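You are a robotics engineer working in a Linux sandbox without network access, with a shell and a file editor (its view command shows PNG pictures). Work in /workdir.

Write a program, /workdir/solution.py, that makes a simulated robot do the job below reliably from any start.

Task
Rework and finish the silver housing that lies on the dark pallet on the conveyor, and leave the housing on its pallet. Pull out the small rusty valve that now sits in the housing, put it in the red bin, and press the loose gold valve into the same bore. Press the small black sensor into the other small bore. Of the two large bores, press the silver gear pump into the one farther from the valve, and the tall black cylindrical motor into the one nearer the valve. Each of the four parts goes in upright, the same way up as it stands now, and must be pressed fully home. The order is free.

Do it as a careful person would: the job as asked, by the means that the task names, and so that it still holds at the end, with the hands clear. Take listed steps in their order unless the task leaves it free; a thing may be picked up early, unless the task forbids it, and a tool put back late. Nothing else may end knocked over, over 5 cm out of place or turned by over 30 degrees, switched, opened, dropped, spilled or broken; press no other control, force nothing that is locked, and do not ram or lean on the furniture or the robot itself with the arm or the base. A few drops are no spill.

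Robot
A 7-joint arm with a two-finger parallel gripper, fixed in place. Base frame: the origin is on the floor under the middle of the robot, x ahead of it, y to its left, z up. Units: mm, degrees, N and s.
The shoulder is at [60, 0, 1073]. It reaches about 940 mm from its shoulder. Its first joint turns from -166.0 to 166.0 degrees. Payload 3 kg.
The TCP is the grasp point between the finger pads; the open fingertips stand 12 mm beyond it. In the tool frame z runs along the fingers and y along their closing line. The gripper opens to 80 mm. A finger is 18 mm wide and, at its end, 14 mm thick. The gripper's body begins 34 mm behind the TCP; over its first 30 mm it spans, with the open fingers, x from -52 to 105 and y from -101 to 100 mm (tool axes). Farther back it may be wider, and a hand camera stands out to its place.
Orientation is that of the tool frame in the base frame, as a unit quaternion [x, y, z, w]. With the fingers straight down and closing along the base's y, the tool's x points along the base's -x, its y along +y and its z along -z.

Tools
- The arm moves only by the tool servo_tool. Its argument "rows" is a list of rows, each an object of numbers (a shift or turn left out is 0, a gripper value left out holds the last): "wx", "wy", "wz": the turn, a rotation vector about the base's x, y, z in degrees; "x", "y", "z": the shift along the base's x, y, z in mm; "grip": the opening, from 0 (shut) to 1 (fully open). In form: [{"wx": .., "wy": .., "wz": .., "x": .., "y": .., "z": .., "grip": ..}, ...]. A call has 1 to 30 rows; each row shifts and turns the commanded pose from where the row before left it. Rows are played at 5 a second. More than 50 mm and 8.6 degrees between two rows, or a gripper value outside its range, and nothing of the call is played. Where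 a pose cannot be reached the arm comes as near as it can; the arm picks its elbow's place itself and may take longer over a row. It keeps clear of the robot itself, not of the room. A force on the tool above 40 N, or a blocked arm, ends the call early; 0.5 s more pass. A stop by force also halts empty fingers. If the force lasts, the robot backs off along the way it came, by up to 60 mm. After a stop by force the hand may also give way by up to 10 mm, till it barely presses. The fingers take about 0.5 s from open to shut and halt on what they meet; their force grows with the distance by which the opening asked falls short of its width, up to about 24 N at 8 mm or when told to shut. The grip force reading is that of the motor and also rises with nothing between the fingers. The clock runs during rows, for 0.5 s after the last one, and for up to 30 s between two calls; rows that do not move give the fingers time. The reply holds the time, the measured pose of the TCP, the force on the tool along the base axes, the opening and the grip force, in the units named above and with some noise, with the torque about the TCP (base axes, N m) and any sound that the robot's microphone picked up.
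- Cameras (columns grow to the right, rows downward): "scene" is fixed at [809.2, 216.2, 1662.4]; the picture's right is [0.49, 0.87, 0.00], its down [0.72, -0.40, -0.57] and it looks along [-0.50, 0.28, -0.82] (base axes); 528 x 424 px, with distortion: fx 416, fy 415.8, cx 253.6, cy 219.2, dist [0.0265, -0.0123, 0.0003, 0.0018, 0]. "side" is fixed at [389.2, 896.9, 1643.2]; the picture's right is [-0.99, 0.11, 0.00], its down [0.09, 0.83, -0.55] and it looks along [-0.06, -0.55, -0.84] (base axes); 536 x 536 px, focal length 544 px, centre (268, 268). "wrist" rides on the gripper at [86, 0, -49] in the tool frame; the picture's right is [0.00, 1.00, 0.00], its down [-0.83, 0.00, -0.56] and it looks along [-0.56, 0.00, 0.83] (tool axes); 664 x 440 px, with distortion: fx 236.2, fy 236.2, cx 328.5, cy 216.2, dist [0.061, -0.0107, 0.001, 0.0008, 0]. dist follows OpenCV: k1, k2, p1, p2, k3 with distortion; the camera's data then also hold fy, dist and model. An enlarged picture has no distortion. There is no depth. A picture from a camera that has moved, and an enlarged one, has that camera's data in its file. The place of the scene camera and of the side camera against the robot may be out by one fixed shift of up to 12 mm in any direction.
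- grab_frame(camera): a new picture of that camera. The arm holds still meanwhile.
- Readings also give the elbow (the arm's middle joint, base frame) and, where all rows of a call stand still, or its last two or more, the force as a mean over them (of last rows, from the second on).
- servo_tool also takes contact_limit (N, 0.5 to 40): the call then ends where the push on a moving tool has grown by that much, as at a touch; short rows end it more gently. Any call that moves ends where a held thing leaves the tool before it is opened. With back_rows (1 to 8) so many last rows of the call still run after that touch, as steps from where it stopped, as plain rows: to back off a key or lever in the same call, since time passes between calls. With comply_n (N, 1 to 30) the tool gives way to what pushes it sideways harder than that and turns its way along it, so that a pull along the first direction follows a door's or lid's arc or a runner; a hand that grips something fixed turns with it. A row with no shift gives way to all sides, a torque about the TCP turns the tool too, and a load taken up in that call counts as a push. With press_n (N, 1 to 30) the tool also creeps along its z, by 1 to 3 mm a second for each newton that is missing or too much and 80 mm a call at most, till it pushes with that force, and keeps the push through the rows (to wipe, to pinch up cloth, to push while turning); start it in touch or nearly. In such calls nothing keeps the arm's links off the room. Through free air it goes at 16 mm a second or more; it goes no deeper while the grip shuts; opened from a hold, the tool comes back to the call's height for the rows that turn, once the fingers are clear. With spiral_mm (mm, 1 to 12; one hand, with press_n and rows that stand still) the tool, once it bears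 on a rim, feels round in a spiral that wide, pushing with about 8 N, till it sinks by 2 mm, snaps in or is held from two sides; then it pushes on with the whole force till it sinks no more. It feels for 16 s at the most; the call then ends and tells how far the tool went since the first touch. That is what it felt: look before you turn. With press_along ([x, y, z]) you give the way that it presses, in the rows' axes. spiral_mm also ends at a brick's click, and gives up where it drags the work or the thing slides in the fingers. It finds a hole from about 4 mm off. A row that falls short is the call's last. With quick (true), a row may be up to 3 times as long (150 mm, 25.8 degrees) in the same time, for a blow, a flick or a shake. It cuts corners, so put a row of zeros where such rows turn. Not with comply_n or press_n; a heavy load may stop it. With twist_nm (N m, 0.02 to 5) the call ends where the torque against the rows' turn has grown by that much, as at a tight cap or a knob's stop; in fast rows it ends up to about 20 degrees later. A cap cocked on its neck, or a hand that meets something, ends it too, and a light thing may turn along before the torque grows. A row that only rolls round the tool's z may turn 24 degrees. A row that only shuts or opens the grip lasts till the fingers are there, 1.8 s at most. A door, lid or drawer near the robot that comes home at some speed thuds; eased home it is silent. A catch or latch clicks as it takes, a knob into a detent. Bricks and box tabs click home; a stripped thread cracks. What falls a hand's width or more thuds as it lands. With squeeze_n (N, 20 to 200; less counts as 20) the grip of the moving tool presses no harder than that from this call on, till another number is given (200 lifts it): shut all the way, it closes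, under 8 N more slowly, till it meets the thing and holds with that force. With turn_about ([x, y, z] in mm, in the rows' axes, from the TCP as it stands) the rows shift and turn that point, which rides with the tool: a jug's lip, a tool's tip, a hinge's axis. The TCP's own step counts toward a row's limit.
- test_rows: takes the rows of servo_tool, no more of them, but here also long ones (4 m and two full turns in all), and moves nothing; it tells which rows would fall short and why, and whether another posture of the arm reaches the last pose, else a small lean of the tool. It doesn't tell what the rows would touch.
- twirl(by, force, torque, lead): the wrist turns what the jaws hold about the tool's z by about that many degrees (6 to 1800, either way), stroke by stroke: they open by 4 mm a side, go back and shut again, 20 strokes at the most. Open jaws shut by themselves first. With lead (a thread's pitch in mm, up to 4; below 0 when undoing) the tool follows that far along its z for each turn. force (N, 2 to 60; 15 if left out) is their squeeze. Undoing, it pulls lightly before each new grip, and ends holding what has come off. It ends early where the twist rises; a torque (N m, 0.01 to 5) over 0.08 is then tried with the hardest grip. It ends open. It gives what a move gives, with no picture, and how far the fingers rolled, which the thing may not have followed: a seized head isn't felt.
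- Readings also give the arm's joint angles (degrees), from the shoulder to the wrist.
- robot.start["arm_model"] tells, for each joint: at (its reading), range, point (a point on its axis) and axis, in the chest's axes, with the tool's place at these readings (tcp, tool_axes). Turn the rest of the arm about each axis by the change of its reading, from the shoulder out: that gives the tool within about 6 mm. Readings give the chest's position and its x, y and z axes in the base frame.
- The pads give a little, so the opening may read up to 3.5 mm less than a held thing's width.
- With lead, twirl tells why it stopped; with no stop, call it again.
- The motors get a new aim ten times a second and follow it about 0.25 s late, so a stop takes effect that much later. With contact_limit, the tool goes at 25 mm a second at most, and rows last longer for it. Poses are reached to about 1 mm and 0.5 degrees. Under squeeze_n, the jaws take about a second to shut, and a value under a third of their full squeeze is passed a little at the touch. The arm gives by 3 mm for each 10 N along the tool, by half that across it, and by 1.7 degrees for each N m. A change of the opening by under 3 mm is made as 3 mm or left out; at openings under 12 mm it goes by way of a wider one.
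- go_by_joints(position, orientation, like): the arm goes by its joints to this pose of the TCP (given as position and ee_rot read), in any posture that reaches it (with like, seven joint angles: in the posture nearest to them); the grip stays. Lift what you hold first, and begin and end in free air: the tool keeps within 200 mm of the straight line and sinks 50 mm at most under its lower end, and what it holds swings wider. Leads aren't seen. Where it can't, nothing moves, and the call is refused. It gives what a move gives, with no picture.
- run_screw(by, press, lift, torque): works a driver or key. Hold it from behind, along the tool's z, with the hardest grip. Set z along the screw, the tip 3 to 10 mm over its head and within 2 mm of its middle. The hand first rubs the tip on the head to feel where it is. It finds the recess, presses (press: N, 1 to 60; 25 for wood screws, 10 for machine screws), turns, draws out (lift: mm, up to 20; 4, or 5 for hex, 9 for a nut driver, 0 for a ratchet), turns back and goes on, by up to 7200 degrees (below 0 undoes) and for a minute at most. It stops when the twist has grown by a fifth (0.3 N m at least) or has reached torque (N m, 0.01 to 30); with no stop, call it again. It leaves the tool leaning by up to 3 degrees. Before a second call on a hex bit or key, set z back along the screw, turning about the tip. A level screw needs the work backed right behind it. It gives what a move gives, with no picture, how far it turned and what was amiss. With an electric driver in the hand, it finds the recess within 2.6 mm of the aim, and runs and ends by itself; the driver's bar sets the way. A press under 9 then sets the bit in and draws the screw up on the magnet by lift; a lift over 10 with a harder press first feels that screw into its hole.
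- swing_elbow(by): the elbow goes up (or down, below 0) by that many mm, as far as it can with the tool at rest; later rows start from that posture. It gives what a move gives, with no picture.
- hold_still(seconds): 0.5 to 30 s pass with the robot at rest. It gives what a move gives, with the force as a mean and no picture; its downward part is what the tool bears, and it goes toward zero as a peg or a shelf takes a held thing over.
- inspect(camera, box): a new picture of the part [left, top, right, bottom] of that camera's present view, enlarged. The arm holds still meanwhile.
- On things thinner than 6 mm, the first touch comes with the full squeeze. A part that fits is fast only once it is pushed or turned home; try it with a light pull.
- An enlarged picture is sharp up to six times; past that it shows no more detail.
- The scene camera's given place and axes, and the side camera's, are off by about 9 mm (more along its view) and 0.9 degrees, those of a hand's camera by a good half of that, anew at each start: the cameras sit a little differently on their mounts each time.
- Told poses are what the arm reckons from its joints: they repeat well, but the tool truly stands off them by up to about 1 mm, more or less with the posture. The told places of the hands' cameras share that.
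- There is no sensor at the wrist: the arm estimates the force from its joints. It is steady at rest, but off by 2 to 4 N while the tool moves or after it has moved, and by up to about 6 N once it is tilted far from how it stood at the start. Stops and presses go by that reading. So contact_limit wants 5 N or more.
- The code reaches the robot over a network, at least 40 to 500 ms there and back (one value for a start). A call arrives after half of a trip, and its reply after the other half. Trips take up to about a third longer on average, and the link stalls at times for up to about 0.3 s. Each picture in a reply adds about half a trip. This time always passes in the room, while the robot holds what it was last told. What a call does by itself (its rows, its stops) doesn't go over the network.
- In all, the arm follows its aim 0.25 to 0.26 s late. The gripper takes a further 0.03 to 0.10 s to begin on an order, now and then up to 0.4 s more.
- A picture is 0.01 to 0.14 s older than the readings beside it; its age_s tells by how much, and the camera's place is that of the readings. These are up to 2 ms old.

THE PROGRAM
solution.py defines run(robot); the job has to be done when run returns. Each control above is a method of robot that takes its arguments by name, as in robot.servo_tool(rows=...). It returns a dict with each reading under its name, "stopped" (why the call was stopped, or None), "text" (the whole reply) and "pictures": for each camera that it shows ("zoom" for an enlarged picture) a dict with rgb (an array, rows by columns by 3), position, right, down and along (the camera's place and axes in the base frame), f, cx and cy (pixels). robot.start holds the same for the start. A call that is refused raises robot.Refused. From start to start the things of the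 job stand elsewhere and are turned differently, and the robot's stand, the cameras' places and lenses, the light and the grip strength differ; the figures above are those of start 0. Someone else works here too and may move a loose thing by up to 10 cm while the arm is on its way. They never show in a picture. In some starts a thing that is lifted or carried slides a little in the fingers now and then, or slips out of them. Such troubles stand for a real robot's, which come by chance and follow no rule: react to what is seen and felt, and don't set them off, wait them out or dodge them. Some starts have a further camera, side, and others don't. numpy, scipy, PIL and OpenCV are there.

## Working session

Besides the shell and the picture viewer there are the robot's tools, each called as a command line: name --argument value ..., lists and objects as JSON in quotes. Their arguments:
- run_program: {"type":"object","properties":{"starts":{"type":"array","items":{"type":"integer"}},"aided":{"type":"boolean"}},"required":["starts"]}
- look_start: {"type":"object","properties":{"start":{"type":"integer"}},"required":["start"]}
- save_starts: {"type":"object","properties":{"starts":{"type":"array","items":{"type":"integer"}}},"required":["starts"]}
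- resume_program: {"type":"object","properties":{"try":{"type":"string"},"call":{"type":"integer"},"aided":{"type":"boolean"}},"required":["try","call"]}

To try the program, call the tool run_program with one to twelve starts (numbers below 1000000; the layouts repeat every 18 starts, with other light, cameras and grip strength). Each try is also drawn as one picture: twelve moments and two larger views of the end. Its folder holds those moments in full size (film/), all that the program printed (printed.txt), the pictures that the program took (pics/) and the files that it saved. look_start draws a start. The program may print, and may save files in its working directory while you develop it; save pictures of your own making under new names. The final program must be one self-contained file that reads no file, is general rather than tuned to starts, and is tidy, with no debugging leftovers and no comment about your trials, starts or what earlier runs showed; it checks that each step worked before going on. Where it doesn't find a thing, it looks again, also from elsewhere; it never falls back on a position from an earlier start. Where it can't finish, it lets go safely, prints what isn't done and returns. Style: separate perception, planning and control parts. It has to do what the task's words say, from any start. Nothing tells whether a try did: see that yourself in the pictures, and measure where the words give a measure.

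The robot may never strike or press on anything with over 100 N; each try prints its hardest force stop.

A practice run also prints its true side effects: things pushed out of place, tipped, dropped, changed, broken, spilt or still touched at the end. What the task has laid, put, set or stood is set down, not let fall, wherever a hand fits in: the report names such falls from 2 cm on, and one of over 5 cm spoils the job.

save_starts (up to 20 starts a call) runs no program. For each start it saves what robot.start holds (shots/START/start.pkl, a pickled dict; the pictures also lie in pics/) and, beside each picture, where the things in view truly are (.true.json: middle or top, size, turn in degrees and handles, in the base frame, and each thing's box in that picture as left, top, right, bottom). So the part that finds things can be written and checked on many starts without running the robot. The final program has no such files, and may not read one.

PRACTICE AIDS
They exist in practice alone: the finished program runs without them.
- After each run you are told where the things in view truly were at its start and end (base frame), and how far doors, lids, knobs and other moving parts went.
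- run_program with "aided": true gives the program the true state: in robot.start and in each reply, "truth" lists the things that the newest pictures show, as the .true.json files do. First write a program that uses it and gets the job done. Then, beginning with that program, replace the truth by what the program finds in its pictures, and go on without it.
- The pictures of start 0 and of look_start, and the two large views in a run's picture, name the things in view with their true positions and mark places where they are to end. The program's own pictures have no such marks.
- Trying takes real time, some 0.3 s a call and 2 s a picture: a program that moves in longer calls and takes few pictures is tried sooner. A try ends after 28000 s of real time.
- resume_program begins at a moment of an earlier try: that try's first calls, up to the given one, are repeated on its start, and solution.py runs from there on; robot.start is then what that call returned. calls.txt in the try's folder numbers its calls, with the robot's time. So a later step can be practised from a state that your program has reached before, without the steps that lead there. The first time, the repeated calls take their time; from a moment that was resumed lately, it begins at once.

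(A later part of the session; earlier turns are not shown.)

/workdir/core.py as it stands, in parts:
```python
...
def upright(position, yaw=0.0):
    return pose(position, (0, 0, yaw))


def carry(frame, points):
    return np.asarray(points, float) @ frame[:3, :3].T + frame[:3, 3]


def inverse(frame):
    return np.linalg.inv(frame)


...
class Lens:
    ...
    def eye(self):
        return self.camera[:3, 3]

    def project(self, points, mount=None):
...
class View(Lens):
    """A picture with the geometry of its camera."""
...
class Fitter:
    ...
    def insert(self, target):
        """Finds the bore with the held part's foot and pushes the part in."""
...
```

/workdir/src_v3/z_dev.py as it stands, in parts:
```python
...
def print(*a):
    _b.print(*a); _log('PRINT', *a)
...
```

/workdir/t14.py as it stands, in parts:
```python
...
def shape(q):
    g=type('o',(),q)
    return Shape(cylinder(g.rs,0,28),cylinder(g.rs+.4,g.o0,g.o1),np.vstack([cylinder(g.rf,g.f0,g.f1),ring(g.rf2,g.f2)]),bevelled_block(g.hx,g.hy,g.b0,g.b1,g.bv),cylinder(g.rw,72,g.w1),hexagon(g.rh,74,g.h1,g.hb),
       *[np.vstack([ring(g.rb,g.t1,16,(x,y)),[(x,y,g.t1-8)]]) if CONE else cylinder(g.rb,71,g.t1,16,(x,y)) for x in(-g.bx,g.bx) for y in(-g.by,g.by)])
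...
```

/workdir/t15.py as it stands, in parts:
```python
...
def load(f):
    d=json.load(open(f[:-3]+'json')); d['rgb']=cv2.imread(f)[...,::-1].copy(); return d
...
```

```bash
cd /workdir; grep -v "sight_housing\|  housing\|sight_part\|  grip\|feel False\|cannot follow\|NEXT" runs/024_start205/log.txt | cut -c1-200 | head -90
```

```text
  38.5 calibrate 0.76 [325.6 537.  877.5] -44.7 [ 8.4 -3.1 -3.4] [ 0.3  -0.07 -0.38]
  48.3   bin 0.79 (348.3 -8.1 -66.0|y82 l0.0) #1
  99.7   feel True [-0.1 -36.3 60.9 az225.0 t-0.1 r0.0] goal [-0.0 -36.0 52.0 az225.3 t-0.0 r0.0] [0.2, -0.1, 0.9] 0.0
 101.0 touch None rise -1.1
 101.0 calibrate 0.75 [325.6 537.  876.4] -44.51 [ 8.3 -3.3 -2.7] [ 0.41 -0.   -0.59]
 101.0 move cost 1.5 True 20 35 [57.8 -34.2 65.4 az135.3 t-10.0 r0.0] [358.4 -45.9 -18.0 az135.3 t-10.0 r0.0] cpu0.4
 119.5   held 12 rusty valve 0.50 (58.6 -34.3 57.3|y0 l0.1) foot change [0. 0. 0.] err [ 0.3 -0.6  0.2] tilt 1 #9 cpu0.3
 119.5 move cost 0.7 True 20 35 [58.4 -33.9 100.7 az135.6 t-9.8 r-0.0] [358.1 -45.5 -18.0 az135.6 t-9.8 r-0.0] cpu0.0
 126.4   held 12 rusty valve 0.54 (357.9 -46.0 66.3|y-1 l0.1) foot change [ 0.3  0.2 -3.4] err [ 1.5 -0.8  0.2] tilt 1 #10 cpu0.2
 126.4   bin 0.69 (347.4 -9.5 -64.9|y82 l0.0) #11
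 133.6   feel True [358.0 -45.2 -15.3 az137.1 t-9.8 r0.1] goal [358.0 -45.9 -18.6 az137.1 t-9.8 r-0.0] [-0.3, 0.8, 0.0] 19.2
 173.6 move cost 0.2 True 20 35 [80.3 94.6 41.5 az195.7 t-0.0 r0.0] [58.0 -34.0 64.0 az195.7 t0.0 r-0.0] cpu0.0
 192.0   held 12 gold valve 0.60 (82.4 96.6 34.7|y120 l0.0) foot change [0. 0. 0.] err [ 1.9  0.4 -0.4] tilt 0 #19 cpu0.2
 192.0 move cost 0.1 True 20 35 [81.8 96.1 76.9 az195.7 t0.1 r-0.0] [57.4 -34.5 64.2 az195.7 t0.1 r-0.0] cpu0.0
 196.8   held 12 gold valve 0.69 (57.4 -33.8 69.6|y120 l0.0) foot change [0. 0. 0.] err [ 1.8  0.7 -0.5] tilt 0 #20 cpu0.2
 198.2   held 12 gold valve 0.66 (58.4 -34.0 64.5|y120 l0.0) foot change [0. 0. 0.] err [ 1.4 -0.1 -0.6] tilt 0 #21 cpu0.2
 207.5   feel True [57.9 -34.6 63.6 az195.7 t0.1 r-0.0] goal [57.4 -34.5 58.2 az195.7 t0.1 r-0.0] [0.5, 0.5, -0.9] 19.4
 207.5   held 12 gold valve 0.75 (58.5 -34.1 21.4|y120 l0.0) foot change [0. 0. 0.] err [ 1.4  0.2 -0.7] tilt 0 #22 cpu0.2
 220.3   feel True [58.0 -33.7 76.8 az195.7 t0.0 r0.1] goal [58.0 -34.0 49.0 az195.7 t-0.0 r0.0] [-0.2, -1.2, 2.8] 0.0
 221.6 touch gold valve rise -0.2
 247.9 move cost 1.1 True 21 40 [10.3 94.7 42.9 az315.1 t-10.0 r0.0] [-0.0 -36.0 65.4 az315.1 t-10.0 r-0.0] cpu0.0
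 268.4   held 12 sensor 0.62 (9.6 92.9 35.3|y-1 l0.0) foot change [0. 0. 0.] err [-1.3  0.5  0.2] tilt 0 #29 cpu0.3
 268.4 move cost 0.3 True 21 40 [9.0 93.7 78.7 az314.8 t-10.0 r0.2] [-0.6 -35.2 65.4 az314.8 t-10.0 r0.2] cpu0.0
 270.5   !! [8.5 93.8 113.2 az314.8 t-10.0 r0.2] ['stopped in row 3: the held thing left the tool; the commanded pose is now the measured one']
 270.5 PRINT Setback: a move was stopped: stopped in row 3: the held thing left the tool; the commanded pose is now the measured one
 347.6   sight_fallen sensor 0.62 (11.6 88.8 10.4|y-5 l89.8) moved -1.0 err [ 0.7 -0.5 -0.1] tilt 90 #41 cpu13.9
 347.6 move cost 29.0 True 21 36 [56.4 93.0 26.1 az137.5 t45.0 r10.0] [7.9 -49.7 67.1 az255.6 t-44.8 r-0.0] cpu2.4
 386.3   held 12 sensor 0.34 (10.5 88.1 41.6|y-19 l89.3) foot change [0. 0. 0.] err [-0.6 -1.3 -0.7] tilt 90 #45 cpu0.3
 386.3   held 60 sensor 0.37 (10.5 88.1 41.6|y-19 l89.3) foot change [0. 0. 0.] err [-0.6 -1.3 -0.7] tilt 90 #46 cpu1.4
 386.3 move cost 5.3 True 21 36 [56.1 92.9 59.5 az137.4 t44.7 r10.2] [15.4 -44.7 67.9 az286.6 t-44.6 r0.0] cpu0.0
 403.7   held 12 sensor 0.20 (0.5 -35.8 91.3|y160 l0.1) foot change [0. 0. 0.] err [0.1 1.1 1.2] tilt 0 #47 cpu0.2
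 403.7   held 60 sensor 0.18 (0.5 -35.8 91.3|y160 l0.1) foot change [0. 0. 0.] err [0.1 1.1 1.2] tilt 0 #48 cpu1.3
 407.3   held 12 sensor 0.17 (0.2 -35.6 64.7|y161 l0.1) foot change [0. 0. 0.] err [1.  1.4 0.6] tilt 0 #49 cpu0.2
 407.3   held 60 sensor 0.19 (0.2 -35.6 64.7|y161 l0.1) foot change [0. 0. 0.] err [1.  1.4 0.6] tilt 0 #50 cpu1.2
 418.9   feel True [16.0 -44.9 68.4 az286.6 t-44.5 r0.1] goal [15.4 -44.6 61.9 az286.6 t-44.6 r0.0] [0.9, -0.3, 1.7] 19.4
 418.9   held 12 sensor 0.21 (0.6 -36.3 22.5|y161 l0.1) foot change [0. 0. 0.] err [0.5 1.7 0.4] tilt 0 #51 cpu0.2
 418.9   held 60 sensor 0.28 (0.6 -36.3 22.5|y161 l0.1) foot change [0. 0. 0.] err [0.5 1.7 0.4] tilt 0 #52 cpu1.2
 438.0   feel True [0.1 -34.3 86.8 az286.5 t-0.2 r0.1] goal [-0.0 -36.0 59.0 az286.6 t-0.0 r0.0] [0.8, 0.6, 2.7] 0.0
 439.4 touch sensor rise -0.2
 467.3 move cost 0.2 True 60 74 [-80.4 -95.0 55.5 az225.5 t-0.0 r0.0] [-45.0 5.0 78.0 az240.5 t0.0 r0.0] cpu0.0
 489.6   held 12 gear pump 0.64 (-82.4 -94.1 34.4|y-1 l0.2) foot change [0. 0. 0.] err [-0.3  0.4 -0.2] tilt 0 #59 cpu0.4
 489.6 move cost 0.2 True 60 74 [-82.6 -94.0 90.7 az225.2 t-0.0 r0.3] [-45.1 5.1 78.3 az240.2 t0.0 r0.1] cpu0.0
 491.9   !! [-82.2 -93.7 126.1 az225.2 t-0.2 r0.2] ['stopped in row 3: the held thing left the tool; the commanded pose is now the measured one']
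 491.9 PRINT Setback: a move was stopped: stopped in row 3: the held thing left the tool; the commanded pose is now the measured one
 561.8   sight_fallen gear pump 0.19 (-251.9 52.3 -17.8|y-138 l152.8) moved -1.0 err [ 21.    1.2 -16.9] tilt 90 #71 cpu27.0
 604.5   sight_fallen gear pump 0.25 (-125.4 -160.9 -46.4|y-179 l90.4) moved -1.0 err [ -15.1 -227.8   -9.3] tilt 90 #73 cpu28.9
 647.9   sight_fallen gear pump 0.17 (-24.1 -161.5 82.4|y-175 l87.0) moved -1.0 err [  56.9 -299.3  121.9] tilt 90 #75 cpu30.8
 685.2   !! [-289.0 29.8 117.7 az184.9 t-3.1 r-4.2] ['stopped in row 11: the force on the tool passed its limit at 49 N (the readings are from after the stop); the commanded pose is now the measured o
 685.2 PRINT Setback: a move was stopped: stopped in row 11: the force on the tool passed its limit at 49 N (the readings are from after the stop); the commanded pose is now the measured one
 757.4   sight_fallen gear pump 0.20 (-251.5 50.5 -15.7|y151 l152.3) moved -1.0 err [ 21.1  -0.1 -14.7] tilt 90 #88 cpu19.9
 792.9   sight_fallen gear pump 0.24 (-131.6 -160.6 -58.2|y-179 l89.9) moved -1.0 err [ -19.3 -223.1  -20.8] tilt 90 #90 cpu28.2
 835.5   sight_fallen gear pump 0.21 (-17.1 -164.7 38.2|y15 l88.6) moved -1.0 err [  60.1 -306.4   76.5] tilt 90 #92 cpu30.3
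 877.1   sight_fallen gear pump 0.17 (-245.4 165.4 4.5|y4 l113.9) moved -1.0 err [76.4 30.1 25.2] tilt 90 #94 cpu29.9
 922.3   sight_fallen gear pump 0.21 (-73.4 -89.8 -15.0|y23 l103.8) moved -1.0 err [  15.6 -271.3   12.6] tilt 90 #96 cpu30.4
 964.6   sight_fallen gear pump 0.15 (-43.4 -56.6 82.8|y-5 l116.2) moved -1.0 err [  62.3 -266.3  102.1] tilt 90 #98 cpu30.9
1040.5 move cost 0.0 True 60 76 [-79.9 94.6 98.5 az225.8 t-0.0 r0.0] [35.0 18.0 121.0 az225.8 t0.0 r0.0] cpu0.1
1057.1   held 12 motor 0.53 (-78.7 96.5 34.9|y-119 l0.3) foot change [0. 0. 0.] err [-0.8 -0.8 -0.2] tilt 0 #110 cpu0.2
1057.1 move cost 0.0 True 60 76 [-78.8 96.9 133.5 az226.2 t-0.1 r0.0] [34.6 18.1 120.6 az226.2 t-0.3 r0.2] cpu0.0
1061.9   held 12 motor 0.53 (34.1 17.3 69.7|y-119 l0.3) foot change [0. 0. 0.] err [-0.5 -1.3 -0.4] tilt 0 #111 cpu0.2
1063.5   held 12 motor 0.75 (35.4 17.8 65.7|y-119 l0.6) foot change [-0.1 -0.6  1.2] err [-1.8 -1.3  0.6] tilt 1 #112 cpu0.2
1073.7   feel True [34.2 18.5 120.1 az226.3 t-0.8 r0.2] goal [34.4 18.0 113.4 az226.0 t-0.6 r0.1] [2.9, 1.3, -8.4] 60.1
1073.7   held 12 motor 0.56 (34.9 18.7 22.7|y-119 l0.2) foot change [0. 0. 0.] err [-0.6 -2.1  0.6] tilt 0 #113 cpu0.2
1085.8   feel True [34.4 18.6 160.7 az226.3 t-0.3 r-0.2] goal [35.0 18.0 133.0 az226.3 t-0.0 r0.0] [-0.2, 0.7, 1.7] 0.0
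1087.3 touch motor rise -0.3
1161.6   sight_fallen gear pump 0.62 (43.9 15.0 102.7|y-75 l159.5) moved -1.0 err [ 195.5 -236.9  101.7] tilt 90 #125 cpu26.4
1199.5   sight_fallen gear pump 0.21 (-40.8 152.5 25.9|y98 l103.0) moved -1.0 err [ 208.6 -121.7   54. ] tilt 90 #127 cpu22.6
1236.0   sight_fallen gear pump 0.19 (-22.5 27.4 40.3|y158 l77.1) moved -1.0 err [ 189.7 -166.6   86.8] tilt 90 #129 cpu21.4
1272.1   sight_fallen gear pump 0.35 (-143.4 164.2 -22.2|y3 l99.5) moved -1.0 err [143.7 -41.7   8.4] tilt 90 #131 cpu28.5
1315.4   sight_fallen gear pump 0.31 (-89.0 -160.1 -36.2|y176 l87.0) moved -1.0 err [  11.1 -252.2    3.3] tilt 90 #133 cpu25.6
1353.8   sight_fallen gear pump 0.16 (-41.1 -54.7 79.0|y49 l116.4) moved -1.0 err [  65.  -266.6   98.1] tilt 90 #135 cpu23.3
1758.1 PRINT Not done: gear pump
```

```bash
cd /workdir; cat mont.py; python - <<'EOF'
import cv2, numpy as np
def m(d, ids, out):
    ims=[cv2.resize(cv2.imread(f'{d}/ov_{i:03d}.jpg'),(520,400)) for i in ids]
    rows=[np.hstack(ims[i:i+3]) for i in range(0,len(ims),3)]
    cv2.imwrite(out,np.vstack(rows))
m('runs/024_start201',[25,27,37],'view/a.jpg')
m('runs/024_start205',[71,73,75,88,94,125],'view/b.jpg')
EOF
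grep -n "" runs/024_start205/log.txt | sed -n '/491.9 PRINT/,/757.4/p' | cut -c1-190
```

```text
import cv2,numpy as np
def mont(ims,cols,name,w=None):
    w=w or max(i.shape[1] for i in ims)
    ims=[cv2.resize(i,(w,int(i.shape[0]*w/i.shape[1])),interpolation=cv2.INTER_AREA) for i in ims]
    h=max(i.shape[0] for i in ims)
    ims=[np.pad(i,((0,h-i.shape[0]),(0,0),(0,0))) for i in ims]
    while len(ims)%cols: ims.append(np.zeros_like(ims[0]))
    cv2.imwrite(name,np.vstack([np.hstack(ims[i:i+cols]) for i in range(0,len(ims),cols)])[:,:,::-1])
117: 491.9 PRINT Setback: a move was stopped: stopped in row 3: the held thing left the tool; the commanded pose is now the measured one
118: 492.9   grip 0 0.0 [-82.3 -93.6 126.2 az225.2 t-0.2 r0.2]
119: 497.7   housing True [325.69 536.8  876.38] -44.4
120: 497.7   sight_part motor 0.80 (-80.0 94.7 -0.5|y61 l0.0) moved 0.2 err [-2.2 -2.6  0.4] tilt 0 #60 cpu0.2
121: 497.7   sight_part gold valve 0.89 (58.2 -34.5 22.0|y-60 l0.0) moved 0.4 err [ 1.1 -0.6  0.9] tilt 0 #61 cpu0.2
122: 497.7   sight_part sensor 0.76 (1.2 -37.4 22.0|y156 l0.0) moved 0.4 err [ 0.3 -0.8  0.9] tilt 0 #62 cpu0.4
123: 504.8   sight_part gear pump 0.09 (-14.7 80.4 -0.4|y-1 l0.0) moved 4.6 err [ 204.5 -162.5   78. ] tilt 90 #63 cpu0.8
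124: 511.4   sight_part gear pump 0.06 (-12.1 78.2 -0.4|y-0 l0.0) moved 4.2 err [ 204.8 -165.8   78. ] tilt 90 #64 cpu0.8
125: 511.4   sight_part gear pump 0.07 (106.2 74.3 -0.4|y180 l0.0) moved 7.0 err [ 286.5 -251.4   78. ] tilt 90 #65 cpu0.9
126: 515.9   sight_part gear pump 0.02 (107.6 72.4 -0.4|y179 l0.0) moved 8.5 err [ 286.2 -253.7   78. ] tilt 90 #66 cpu0.8
127: 515.9   sight_part gear pump 0.06 (4.4 79.8 -0.4|y-133 l0.0) moved 2.0 err [ 217.7 -176.3   78. ] tilt 90 #67 cpu0.8
128: 520.0   sight_part gear pump 0.04 (2.1 80.9 -0.4|y143 l0.0) moved 3.7 err [ 216.8 -173.9   78. ] tilt 90 #68 cpu0.9
129: 520.0   sight_part gear pump 0.21 (-44.4 4.7 22.0|y66 l0.0) moved 0.7 err [ 130.3 -195.8  100.4] tilt 90 #69 cpu0.8
130: 524.1   sight_part gear pump 0.16 (-44.5 3.6 22.0|y91 l0.0) moved 1.5 err [ 129.4 -196.5  100.4] tilt 90 #70 cpu0.8
131: 561.8   sight_fallen gear pump 0.19 (-251.9 52.3 -17.8|y-138 l152.8) moved -1.0 err [ 21.    1.2 -16.9] tilt 90 #71 cpu27.0
132: 561.8   sight_part gear pump 0.17 (-249.7 54.1 -17.8|y-134 l152.8) moved 2.9 err [ 22.6   1.3 -16.9] tilt 90 #72 cpu0.2
133: 604.5   sight_fallen gear pump 0.25 (-125.4 -160.9 -46.4|y-179 l90.4) moved -1.0 err [ -15.1 -227.8   -9.3] tilt 90 #73 cpu28.9
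134: 604.5   sight_part gear pump 0.26 (-125.4 -160.9 -46.4|y-179 l90.4) moved 0.1 err [ -15.2 -227.8   -9.3] tilt 90 #74 cpu0.4
135: 647.9   sight_fallen gear pump 0.17 (-24.1 -161.5 82.4|y-175 l87.0) moved -1.0 err [  56.9 -299.3  121.9] tilt 90 #75 cpu30.8
136: 647.9   sight_part gear pump 0.17 (-23.3 -161.5 82.4|y-175 l87.0) moved 0.7 err [  57.3 -299.7  121.9] tilt 90 #76 cpu0.4
137: 685.2   !! [-289.0 29.8 117.7 az184.9 t-3.1 r-4.2] ['stopped in row 11: the force on the tool passed its limit at 49 N (the readings are from after the stop); the commanded pose is now 
138: 685.2 PRINT Setback: a move was stopped: stopped in row 11: the force on the tool passed its limit at 49 N (the readings are from after the stop); the commanded pose is now the measured
139: 690.9   housing True [325.71 537.15 876.38] -44.37
140: 690.9   sight_part motor 0.80 (-79.9 94.6 -0.5|y-120 l0.0) moved 0.3 err [-2.3 -2.3  0.4] tilt 0 #77 cpu0.2
141: 690.9   sight_part gold valve 0.87 (58.1 -34.7 22.0|y120 l0.0) moved 0.3 err [ 1.  -0.3  0.9] tilt 0 #78 cpu0.2
142: 690.9   sight_part sensor 0.77 (1.1 -37.6 22.0|y156 l0.0) moved 0.3 err [ 0.2 -0.5  0.9] tilt 0 #79 cpu0.4
143: 698.1   sight_part gear pump 0.10 (-14.3 80.7 -0.4|y178 l0.0) moved 7.4 err [ 204.9 -162.2   78. ] tilt 90 #80 cpu0.9
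144: 704.8   sight_part gear pump 0.05 (-11.8 78.2 -0.4|y-0 l0.0) moved 5.9 err [ 204.9 -165.7   78. ] tilt 90 #81 cpu0.7
145: 704.8   sight_part gear pump 0.06 (8.4 73.7 -0.4|y0 l0.0) moved 7.6 err [ 216.3 -183.    78. ] tilt 90 #82 cpu0.7
146: 707.9   sight_part gear pump 0.05 (2.3 77.9 -0.4|y180 l0.0) moved 6.0 err [ 214.8 -175.8   78. ] tilt 90 #83 cpu0.8
147: 707.9   sight_part gear pump 0.06 (108.0 73.7 -0.4|y179 l0.0) moved 7.9 err [ 287.4 -252.7   78. ] tilt 90 #84 cpu0.9
148: 712.1   sight_part gear pump 0.03 (107.4 72.4 -0.4|y179 l0.0) moved 9.1 err [ 286.1 -253.2   78. ] tilt 90 #85 cpu0.8
149: 712.1   sight_part gear pump 0.19 (-38.7 2.5 22.0|y-85 l0.0) moved 6.8 err [ 132.8 -201.   100.4] tilt 90 #86 cpu0.7
150: 716.7   sight_part gear pump 0.16 (-44.1 3.1 22.0|y90 l0.0) moved 2.1 err [ 129.3 -196.8  100.4] tilt 90 #87 cpu0.9
151: 757.4   sight_fallen gear pump 0.20 (-251.5 50.5 -15.7|y151 l152.3) moved -1.0 err [ 21.1  -0.1 -14.7] tilt 90 #88 cpu19.9
```

View /workdir/view/a.jpg

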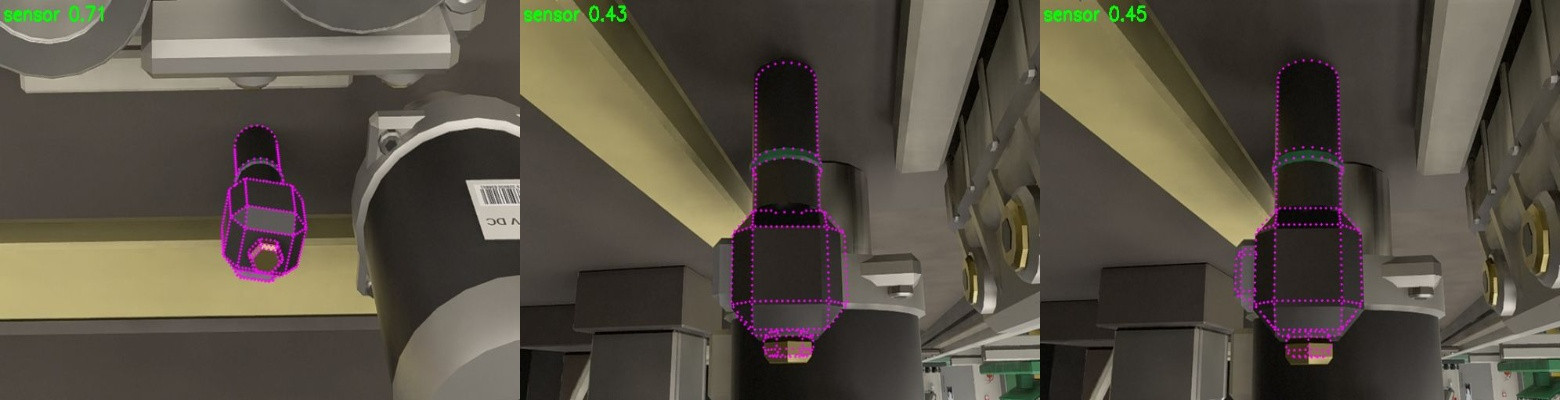

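View /workdir/view/b.jpg

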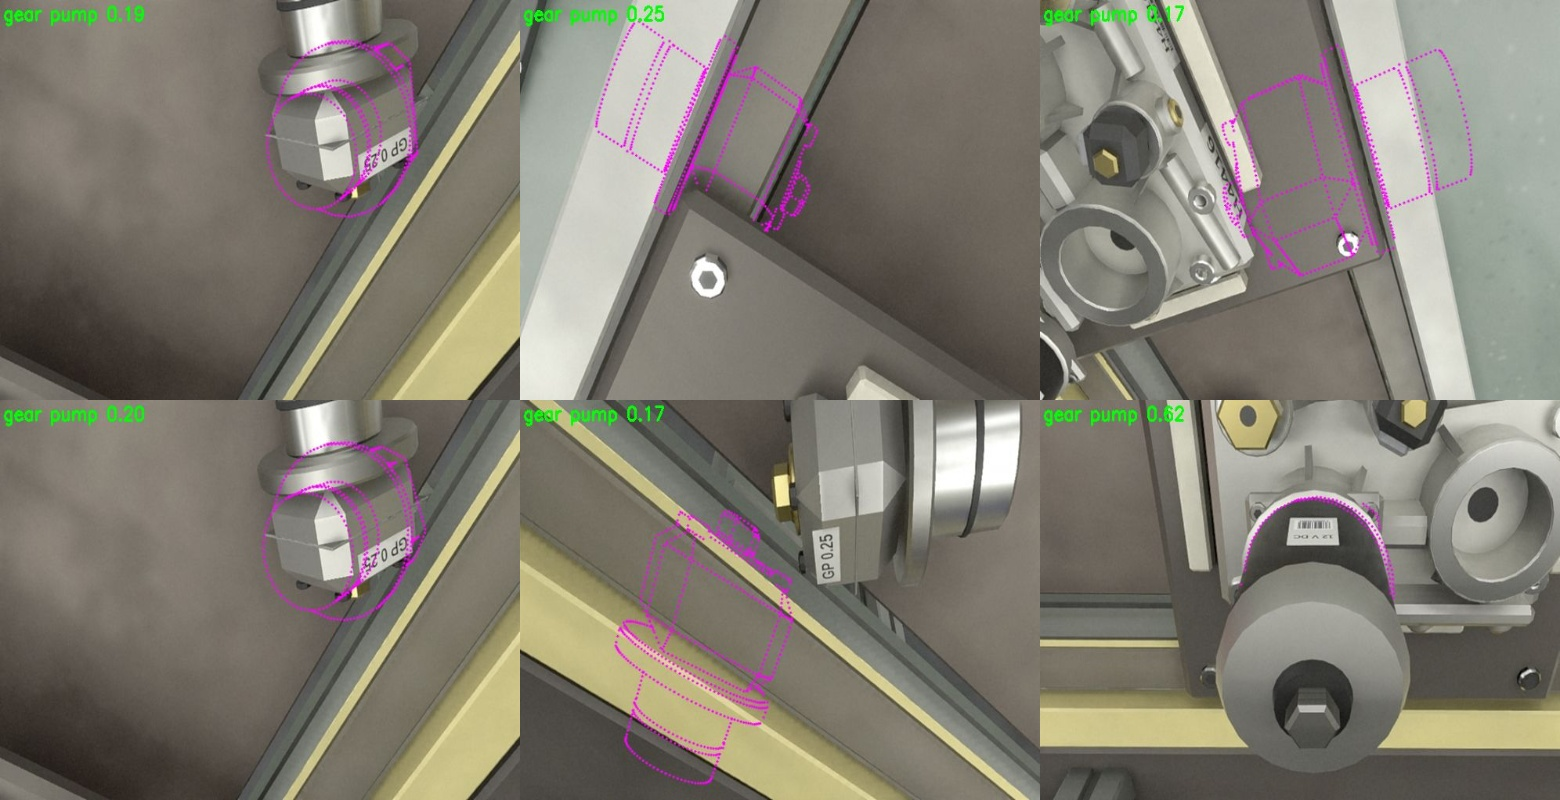

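View /workdir/runs/024_start205/film.png

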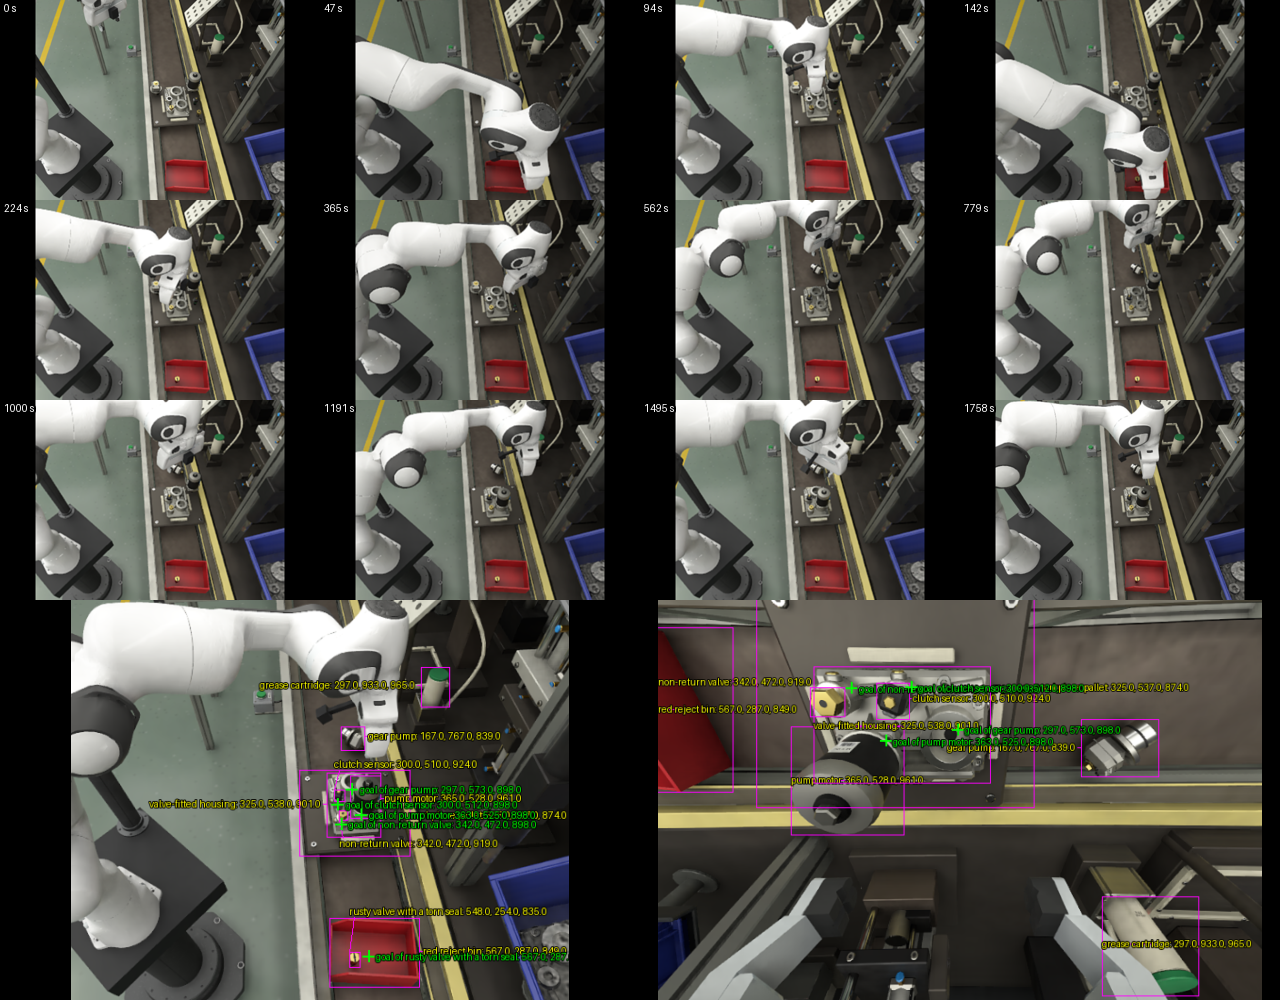

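```bash
cd /workdir; awk '$2>520 && $2<700' runs/024_start205/calls.txt | tr '\n' ';'; echo; ls runs/024_start205/pics | head -8; ls runs/024_start205/film; cat devlib.py | head -60; ls runs/024_start205/pics | wc -l
```

```text
301 520.2 s inspect;302 521.5 s inspect;303 524.1 s servo_tool;304 524.4 s inspect;305 528.6 s servo_tool;306 528.8 s grab_frame;307 532.2 s servo_tool;308 532.5 s grab_frame;309 537.1 s servo_tool;310 537.4 s grab_frame;311 540.2 s servo_tool;312 540.4 s grab_frame;313 543.3 s servo_tool;314 543.5 s grab_frame;315 550.1 s servo_tool;316 550.4 s inspect;317 554.2 s servo_tool;318 554.5 s inspect;319 555.5 s servo_tool;320 561.8 s servo_tool;321 562.0 s inspect;322 590.4 s servo_tool;323 593.8 s servo_tool;324 594.0 s inspect;325 597.8 s servo_tool;326 598.1 s inspect;327 604.5 s servo_tool;328 604.7 s inspect;329 637.6 s servo_tool;330 637.8 s inspect;331 641.2 s servo_tool;332 641.5 s inspect;333 647.9 s servo_tool;334 648.3 s inspect;335 682.1 s servo_tool;336 682.3 s inspect;337 685.2 s servo_tool;338 686.1 s servo_tool;339 687.4 s servo_tool;340 690.9 s servo_tool;341 691.1 s inspect;342 691.5 s inspect;343 692.1 s inspect;344 692.7 s inspect;345 693.4 s grab_frame;346 698.1 s servo_tool;347 698.3 s grab_frame;348 699.2 s inspect;
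000_scene.json
000_scene.png
000_side.json
000_side.png
000_wrist.json
000_wrist.png
002_scene.json
002_scene.png
00_0s.png
01_47s.png
02_94s.png
03_142s.png
04_224s.png
05_365s.png
06_562s.png
07_779s.png
08_1000s.png
09_1191s.png
10_1495s.png
11_1758s.png
import numpy as np, pickle
from scipy.spatial.transform import Rotation as Rot
def down(yaw, tilt=0):
    """tool x points along azimuth yaw; tilt about tool y"""
    a=np.radians(yaw); x=np.array([np.cos(a),np.sin(a),0]); z=np.array([0,0,-1.]); y=np.cross(z,x)
    return np.column_stack([x,y,z])@Rot.from_euler('y',tilt,degrees=True).as_matrix()
class Arm:
    def __init__(s,robot):
        s.r=robot; s.last=robot.start; s.shots=[]
    @property
    def p(s): return np.array(s.last['position'],float)
    @property
    def R(s): return Rot.from_quat(s.last['ee_rot']).as_matrix()
    def servo(s,rows,**k):
        s.last=s.r.servo_tool(rows=rows,**k); return s.last
    def go(s,p,R=None,grip=None,step=40,**k):
        d=np.array(p,float)-s.p
        w=np.zeros(3) if R is None else Rot.from_matrix(R@s.R.T).as_rotvec(degrees=True)
        n=int(max(1,np.ceil(np.linalg.norm(d)/step),np.ceil(np.linalg.norm(w)/8)))
        row=dict(zip(['x','y','z','wx','wy','wz'],map(float,np.r_[d,w]/n)))
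        if grip is not None: row['grip']=grip
        while n>0:
            s.servo([row]*min(n,30),**k); n-=30
            if s.last['stopped']: break
        return s.last
    def shot(s,cam='wrist',box=None,tag=''):
        r=s.r.grab_frame(camera=cam) if box is None else s.r.inspect(camera=cam,box=[int(b) for b in box])
        pic=r['pictures']['zoom' if box is not None else cam]
        s.shots.append(dict(pic=pic,cam=cam,tag=tag,p=s.p,R=s.R,truth=r.get('truth'),keys=list(r)))
        return pic
    def save(s,name='shots.pkl'): pickle.dump(s.shots,open(name,'wb'))
def proj(pic,P):
    d=np.atleast_2d(P)-pic['position']; z=d@pic['along']; x=d@pic['right']/z; y=d@pic['down']/z
    if pic.get('dist') is not None:
        k1,k2,p1,p2,k3=pic['dist']; r2=x*x+y*y; k=1+k1*r2+k2*r2*r2
        x,y=x*k+2*p1*x*y+p2*(r2+2*x*x), y*k+p1*(r2+2*y*y)+2*p2*x*y
    return np.c_[pic['cx']+pic['f']*x,pic['cy']+pic.get('fy',pic['f'])*y]
def truth(r):
    t=r['truth']
    if isinstance(t,dict): t=t.get('things',t)
    return {x['name']:x for x in t}
666
```

```bash
cd /workdir; ls runs/024_start205/pics | grep png | awk -F_ '$1>=318 && $1<=375' | tr '\n' ' '; cat > /tmp/v.py <<'EOF'
import cv2, numpy as np, json, glob, sys
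sys.path.insert(0,'/workdir')
from core import *
d='runs/024_start205/pics/'
line=upright((325.7,536.8,876.4),-45)
for f in sorted(glob.glob(d+'*.json')):
    n=int(f.split('/')[-1][:3])
    if 318<=n<=375 and 'true' not in f:
        j=json.load(open(f)); print(f.split('/')[-1], carry(inverse(line),j['position']).round(), (np.array(j['along'])@line[:3,:3]).round(2))
EOF
python /tmp/v.py
```

```text
320_zoom.png 327_zoom.png 328_zoom.png 329_zoom.png 330_zoom.png 331_wrist.png 334_wrist.png 335_zoom.png 337_zoom.png 338_zoom.png 340_zoom.png 341_zoom.png 343_zoom.png 344_zoom.png 346_zoom.png 348_wrist.png 351_wrist.png 353_wrist.png 355_wrist.png 357_wrist.png 359_zoom.png 361_zoom.png 365_zoom.png 369_zoom.png 371_zoom.png 373_zoom.png 320_zoom.json [ -81. -181.  140.] [ 0.    0.56 -0.83]
327_zoom.json [   2. -100.  313.] [-0.01  0.57 -0.82]
328_zoom.json [   2. -100.  313.] [-0.01  0.57 -0.82]
329_zoom.json [   2. -100.  313.] [-0.01  0.57 -0.82]
330_zoom.json [   2. -100.  313.] [-0.01  0.57 -0.82]
331_wrist.json [   2. -100.  313.] [-0.01  0.57 -0.82]
334_wrist.json [100.   0. 313.] [-0.56 -0.   -0.83]
335_zoom.json [100.   0. 313.] [-0.56 -0.   -0.83]
337_zoom.json [-10.  10. 235.] [-0.01  0.57 -0.82]
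338_zoom.json [-10.  10. 236.] [-0.01  0.57 -0.82]
340_zoom.json [110.  10. 236.] [-0.01  0.56 -0.83]
341_zoom.json [110.  10. 236.] [-0.01  0.56 -0.83]
343_zoom.json [  5.   8. 235.] [-0.    0.56 -0.83]
344_zoom.json [  5.   8. 236.] [-0.    0.56 -0.83]
346_zoom.json [-44. -67. 259.] [-0.    0.56 -0.83]
348_wrist.json [-116.  -69.  292.] [ 0.49  0.29 -0.82]
351_wrist.json [   1. -165.  287.] [ 0.    0.56 -0.83]
353_wrist.json [136.  -0. 291.] [-0.56  0.   -0.83]
355_wrist.json [300. -87. 274.] [-0.41  0.39 -0.83]
357_wrist.json [ 349. -125.  274.] [-0.    0.56 -0.83]
359_zoom.json [-228.  -39.  231.] [-0.    0.56 -0.83]
361_zoom.json [-152.   15.  186.] [-0.53  0.18 -0.83]
365_zoom.json [-297.    1.  206.] [ 0.48  0.28 -0.83]
369_zoom.json [-122. -170.  231.] [-0.01  0.57 -0.82]
371_zoom.json [ -47. -116.  231.] [-0.53  0.19 -0.83]
373_zoom.json [-191. -132.  230.] [ 0.49  0.29 -0.83]
```

```bash
cd /workdir; python - <<'EOF'
import cv2, numpy as np
d='runs/024_start205/pics/'
ims=[cv2.imread(d+f'{i}_wrist.png') for i in (348,351,353,355,357)]
s=cv2.imread(d+'000_side.png'); ims.append(cv2.resize(s,(ims[0].shape[1],ims[0].shape[0])))
ims=[(255*(i/255)**.7).astype(np.uint8) for i in ims]
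cv2.imwrite('view/a.jpg',np.vstack([np.hstack(ims[:3]),np.hstack(ims[3:])]))
EOF
cat > /tmp/v.py <<'EOF'
import cv2, numpy as np, json, glob, sys
sys.path.insert(0,'/workdir')
from core import *
d='runs/024_start205/pics/'
line=upright((325.7,536.8,876.4),-45)
for f in sorted(glob.glob(d+'*.json')):
    n=int(f.split('/')[-1][:3])
    if 374<=n<=400 and 'true' not in f:
        j=json.load(open(f)); print(f.split('/')[-1], carry(inverse(line),j['position']).round(), (np.array(j['along'])@line[:3,:3]).round(2))
EOF
python /tmp/v.py
```

```text
376_zoom.json [ -38. -182.  240.] [-0.    0.57 -0.82]
378_zoom.json [-107. -143.  241.] [ 0.48  0.29 -0.83]
380_zoom.json [  37. -128.  240.] [-0.53  0.19 -0.83]
383_zoom.json [-280.  -48.  231.] [-0.    0.56 -0.83]
388_zoom.json [   2. -100.  314.] [-0.01  0.56 -0.83]
389_zoom.json [   1. -100.  314.] [-0.01  0.56 -0.83]
390_zoom.json [   1. -100.  314.] [-0.01  0.56 -0.83]
391_zoom.json [   1. -100.  314.] [-0.01  0.56 -0.83]
392_wrist.json [   1. -100.  314.] [-0.01  0.56 -0.83]
394_wrist.json [ 99.  -0. 312.] [-0.56 -0.   -0.83]
395_zoom.json [ 99.  -0. 312.] [-0.56 -0.   -0.83]
397_zoom.json [ -7.   9. 237.] [-0.01  0.56 -0.83]
398_zoom.json [ -7.   9. 237.] [-0.01  0.56 -0.83]
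400_zoom.json [  7.   9. 236.] [-0.    0.57 -0.82]
```

View /workdir/view/a.jpg

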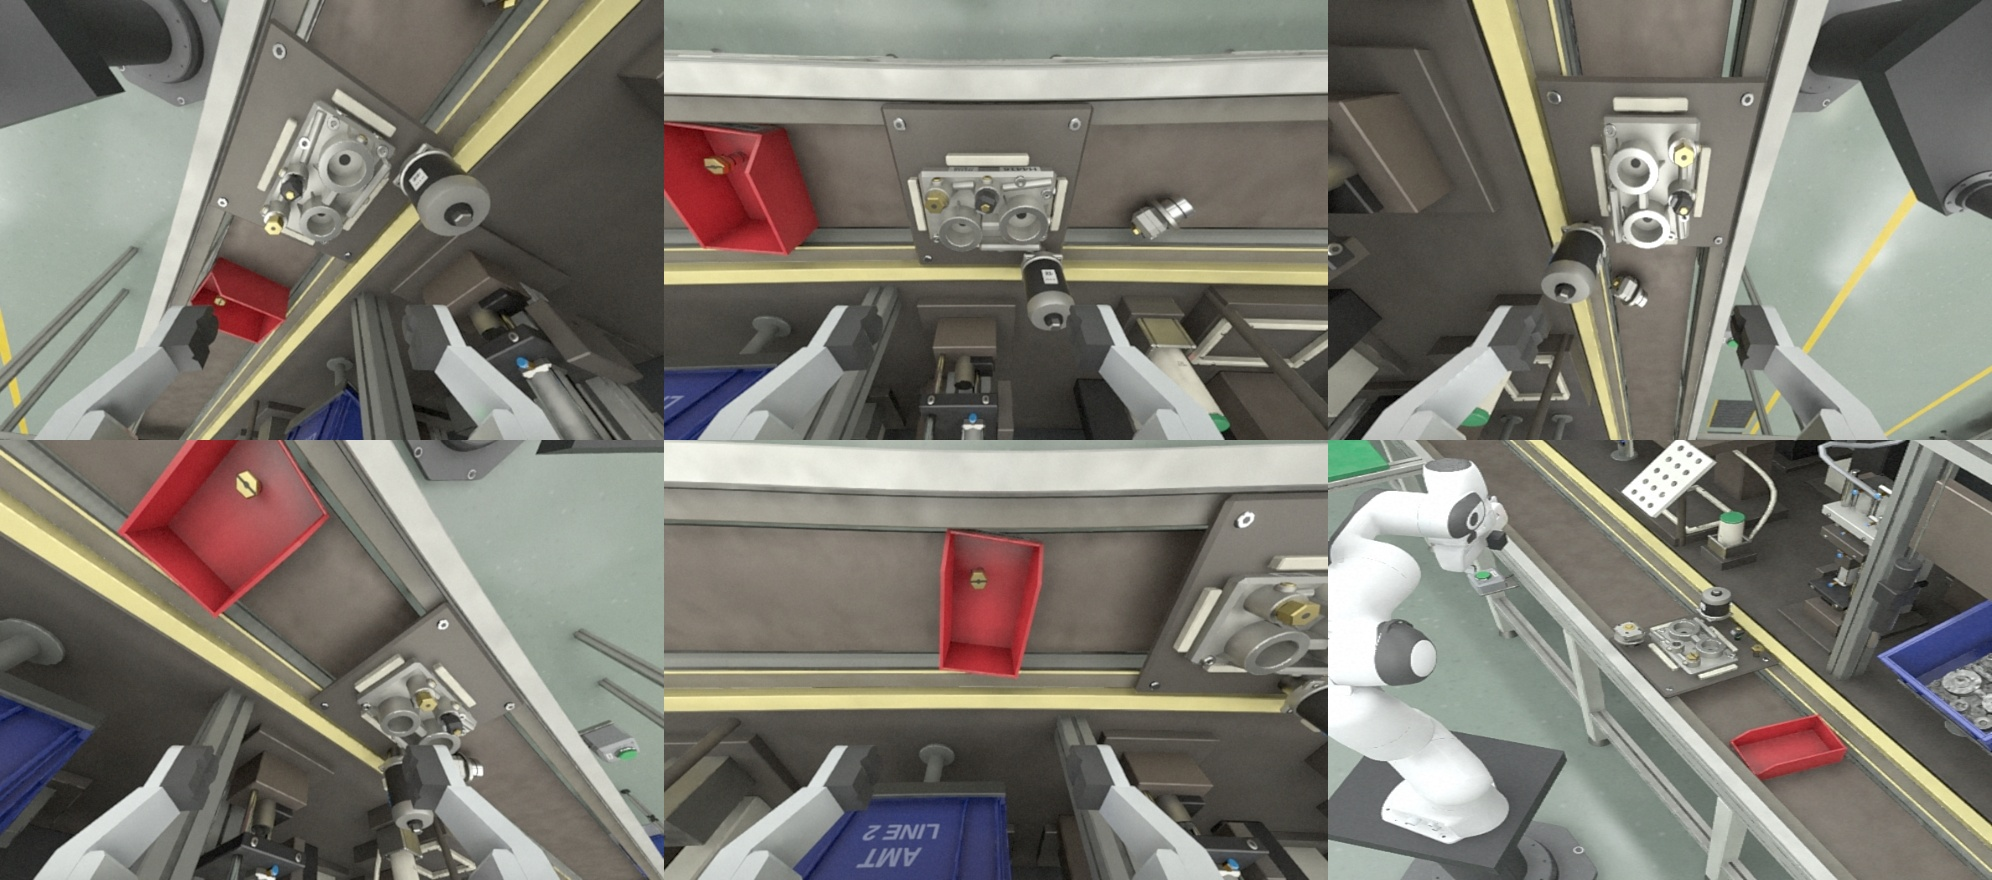

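```bash
cd /workdir; cat > /tmp/v.py <<'EOF'
import cv2, numpy as np, json, glob, sys
sys.path.insert(0,'/workdir')
from core import *
d='runs/024_start205/pics/'
line=upright((325,537,876),-45)
out=[]
for n in ('000_side','000_scene'):
    j=json.load(open(d+n+'.json')); im=cv2.imread(d+n+'.png'); j['rgb']=im
    print(n, carry(inverse(line),j['position']).round())
    im=(255*(im/255)**.7).astype(np.uint8)
    out.append(im)
a=cv2.resize(out[0][0:220,180:440],None,fx=4,fy=4,interpolation=cv2.INTER_CUBIC)
b=cv2.resize(out[1][0:220,220:480],None,fx=4,fy=4,interpolation=cv2.INTER_CUBIC)
cv2.imwrite('view/a.jpg',np.hstack([a,b]))
EOF
python /tmp/v.py
```

```text
000_side [ 916. -543. 1439.]
000_scene [ 577. -151.  835.]
```

View /workdir/view/a.jpg

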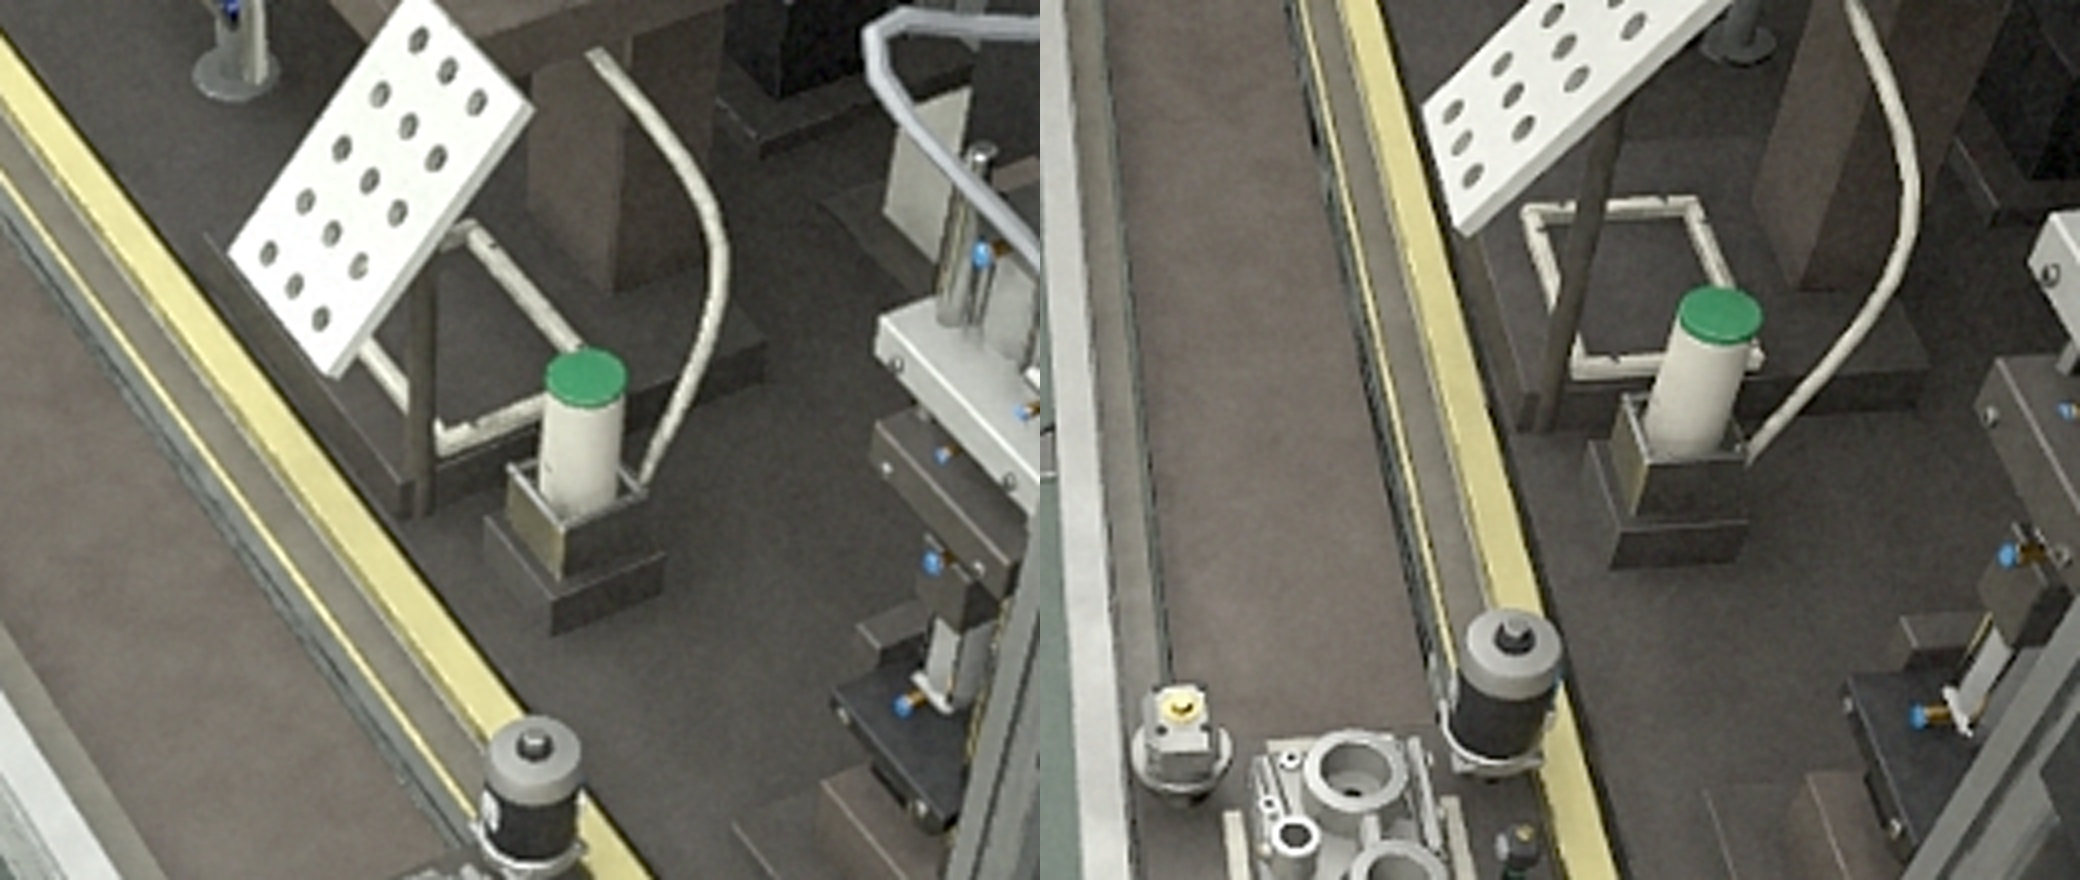

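```bash
cd /workdir; cat > /tmp/v.py <<'EOF'
import cv2, numpy as np, json, glob, sys
sys.path.insert(0,'/workdir')
from core import *
d='runs/024_start205/pics/'
line=upright((325,537,876),-45)
V=[]
for n in ('000_side','000_scene'):
    j=json.load(open(d+n+'.json')); j['rgb']=cv2.imread(d+n+'.png'); V.append(View(j,np.eye(4)))
for name,a,b in (('near corner',(332,376),(426,236)),('far corner',(228,252),(381,103)),('post foot',(424,515),(504,430)),('hole',(436,157),(593,26)),('cartridge top',(586,375),(680,313)),('motor top',(533,740),(474,632))):
    pa=np.array(a)/4+(180,0)-.4; pb=np.array(b)/4+(220,0)-.4
    r=least_squares(lambda p: np.r_[V[0].project(carry(line,p))-pa,V[1].project(carry(line,p))-pb],[-300,200,100])
    print(name,r.x.round(),r.fun.round(1))
EOF
python /tmp/v.py; grep -o '"name": "[^"]*"' shots/*/pics/*.true.json 2>/dev/null | cut -d: -f3 | sort | uniq -c | sort -rn | head -30
```

```text
near corner [-327.  100.  202.] [-0.7  1.1  1.  -0.7]
far corner [-445.   88.  218.] [-0.5  0.7  0.7 -0.5]
post foot [-363.  189.   14.] [-0.5  0.8  0.7 -0.6]
hole [-363.  188.  308.] [-1.4  1.2  1.5 -0.7]
cartridge top [-289.  259.  165.] [-1.5  1.5  1.7 -0.9]
motor top [-42.  82. 157.] [-0.4  1.4  0.7 -1.1]
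     54  "valve bore of housing four four one six"
     54  "sensor bore of housing four four one six"
     54  "rusty valve with a torn seal"
     54  "red reject bin"
     54  "pump motor"
     54  "pump bore of housing four four one six"
     54  "non-return valve"
     54  "motor bore of housing four four one six"
     54  "gear pump"
     54  "clutch sensor"
     33  "workpiece pallet"
     33  "valve-fitted housing"
     18  "hanging air screwdriver four"
      9  "raw casting"
      6  "parts crate"
```

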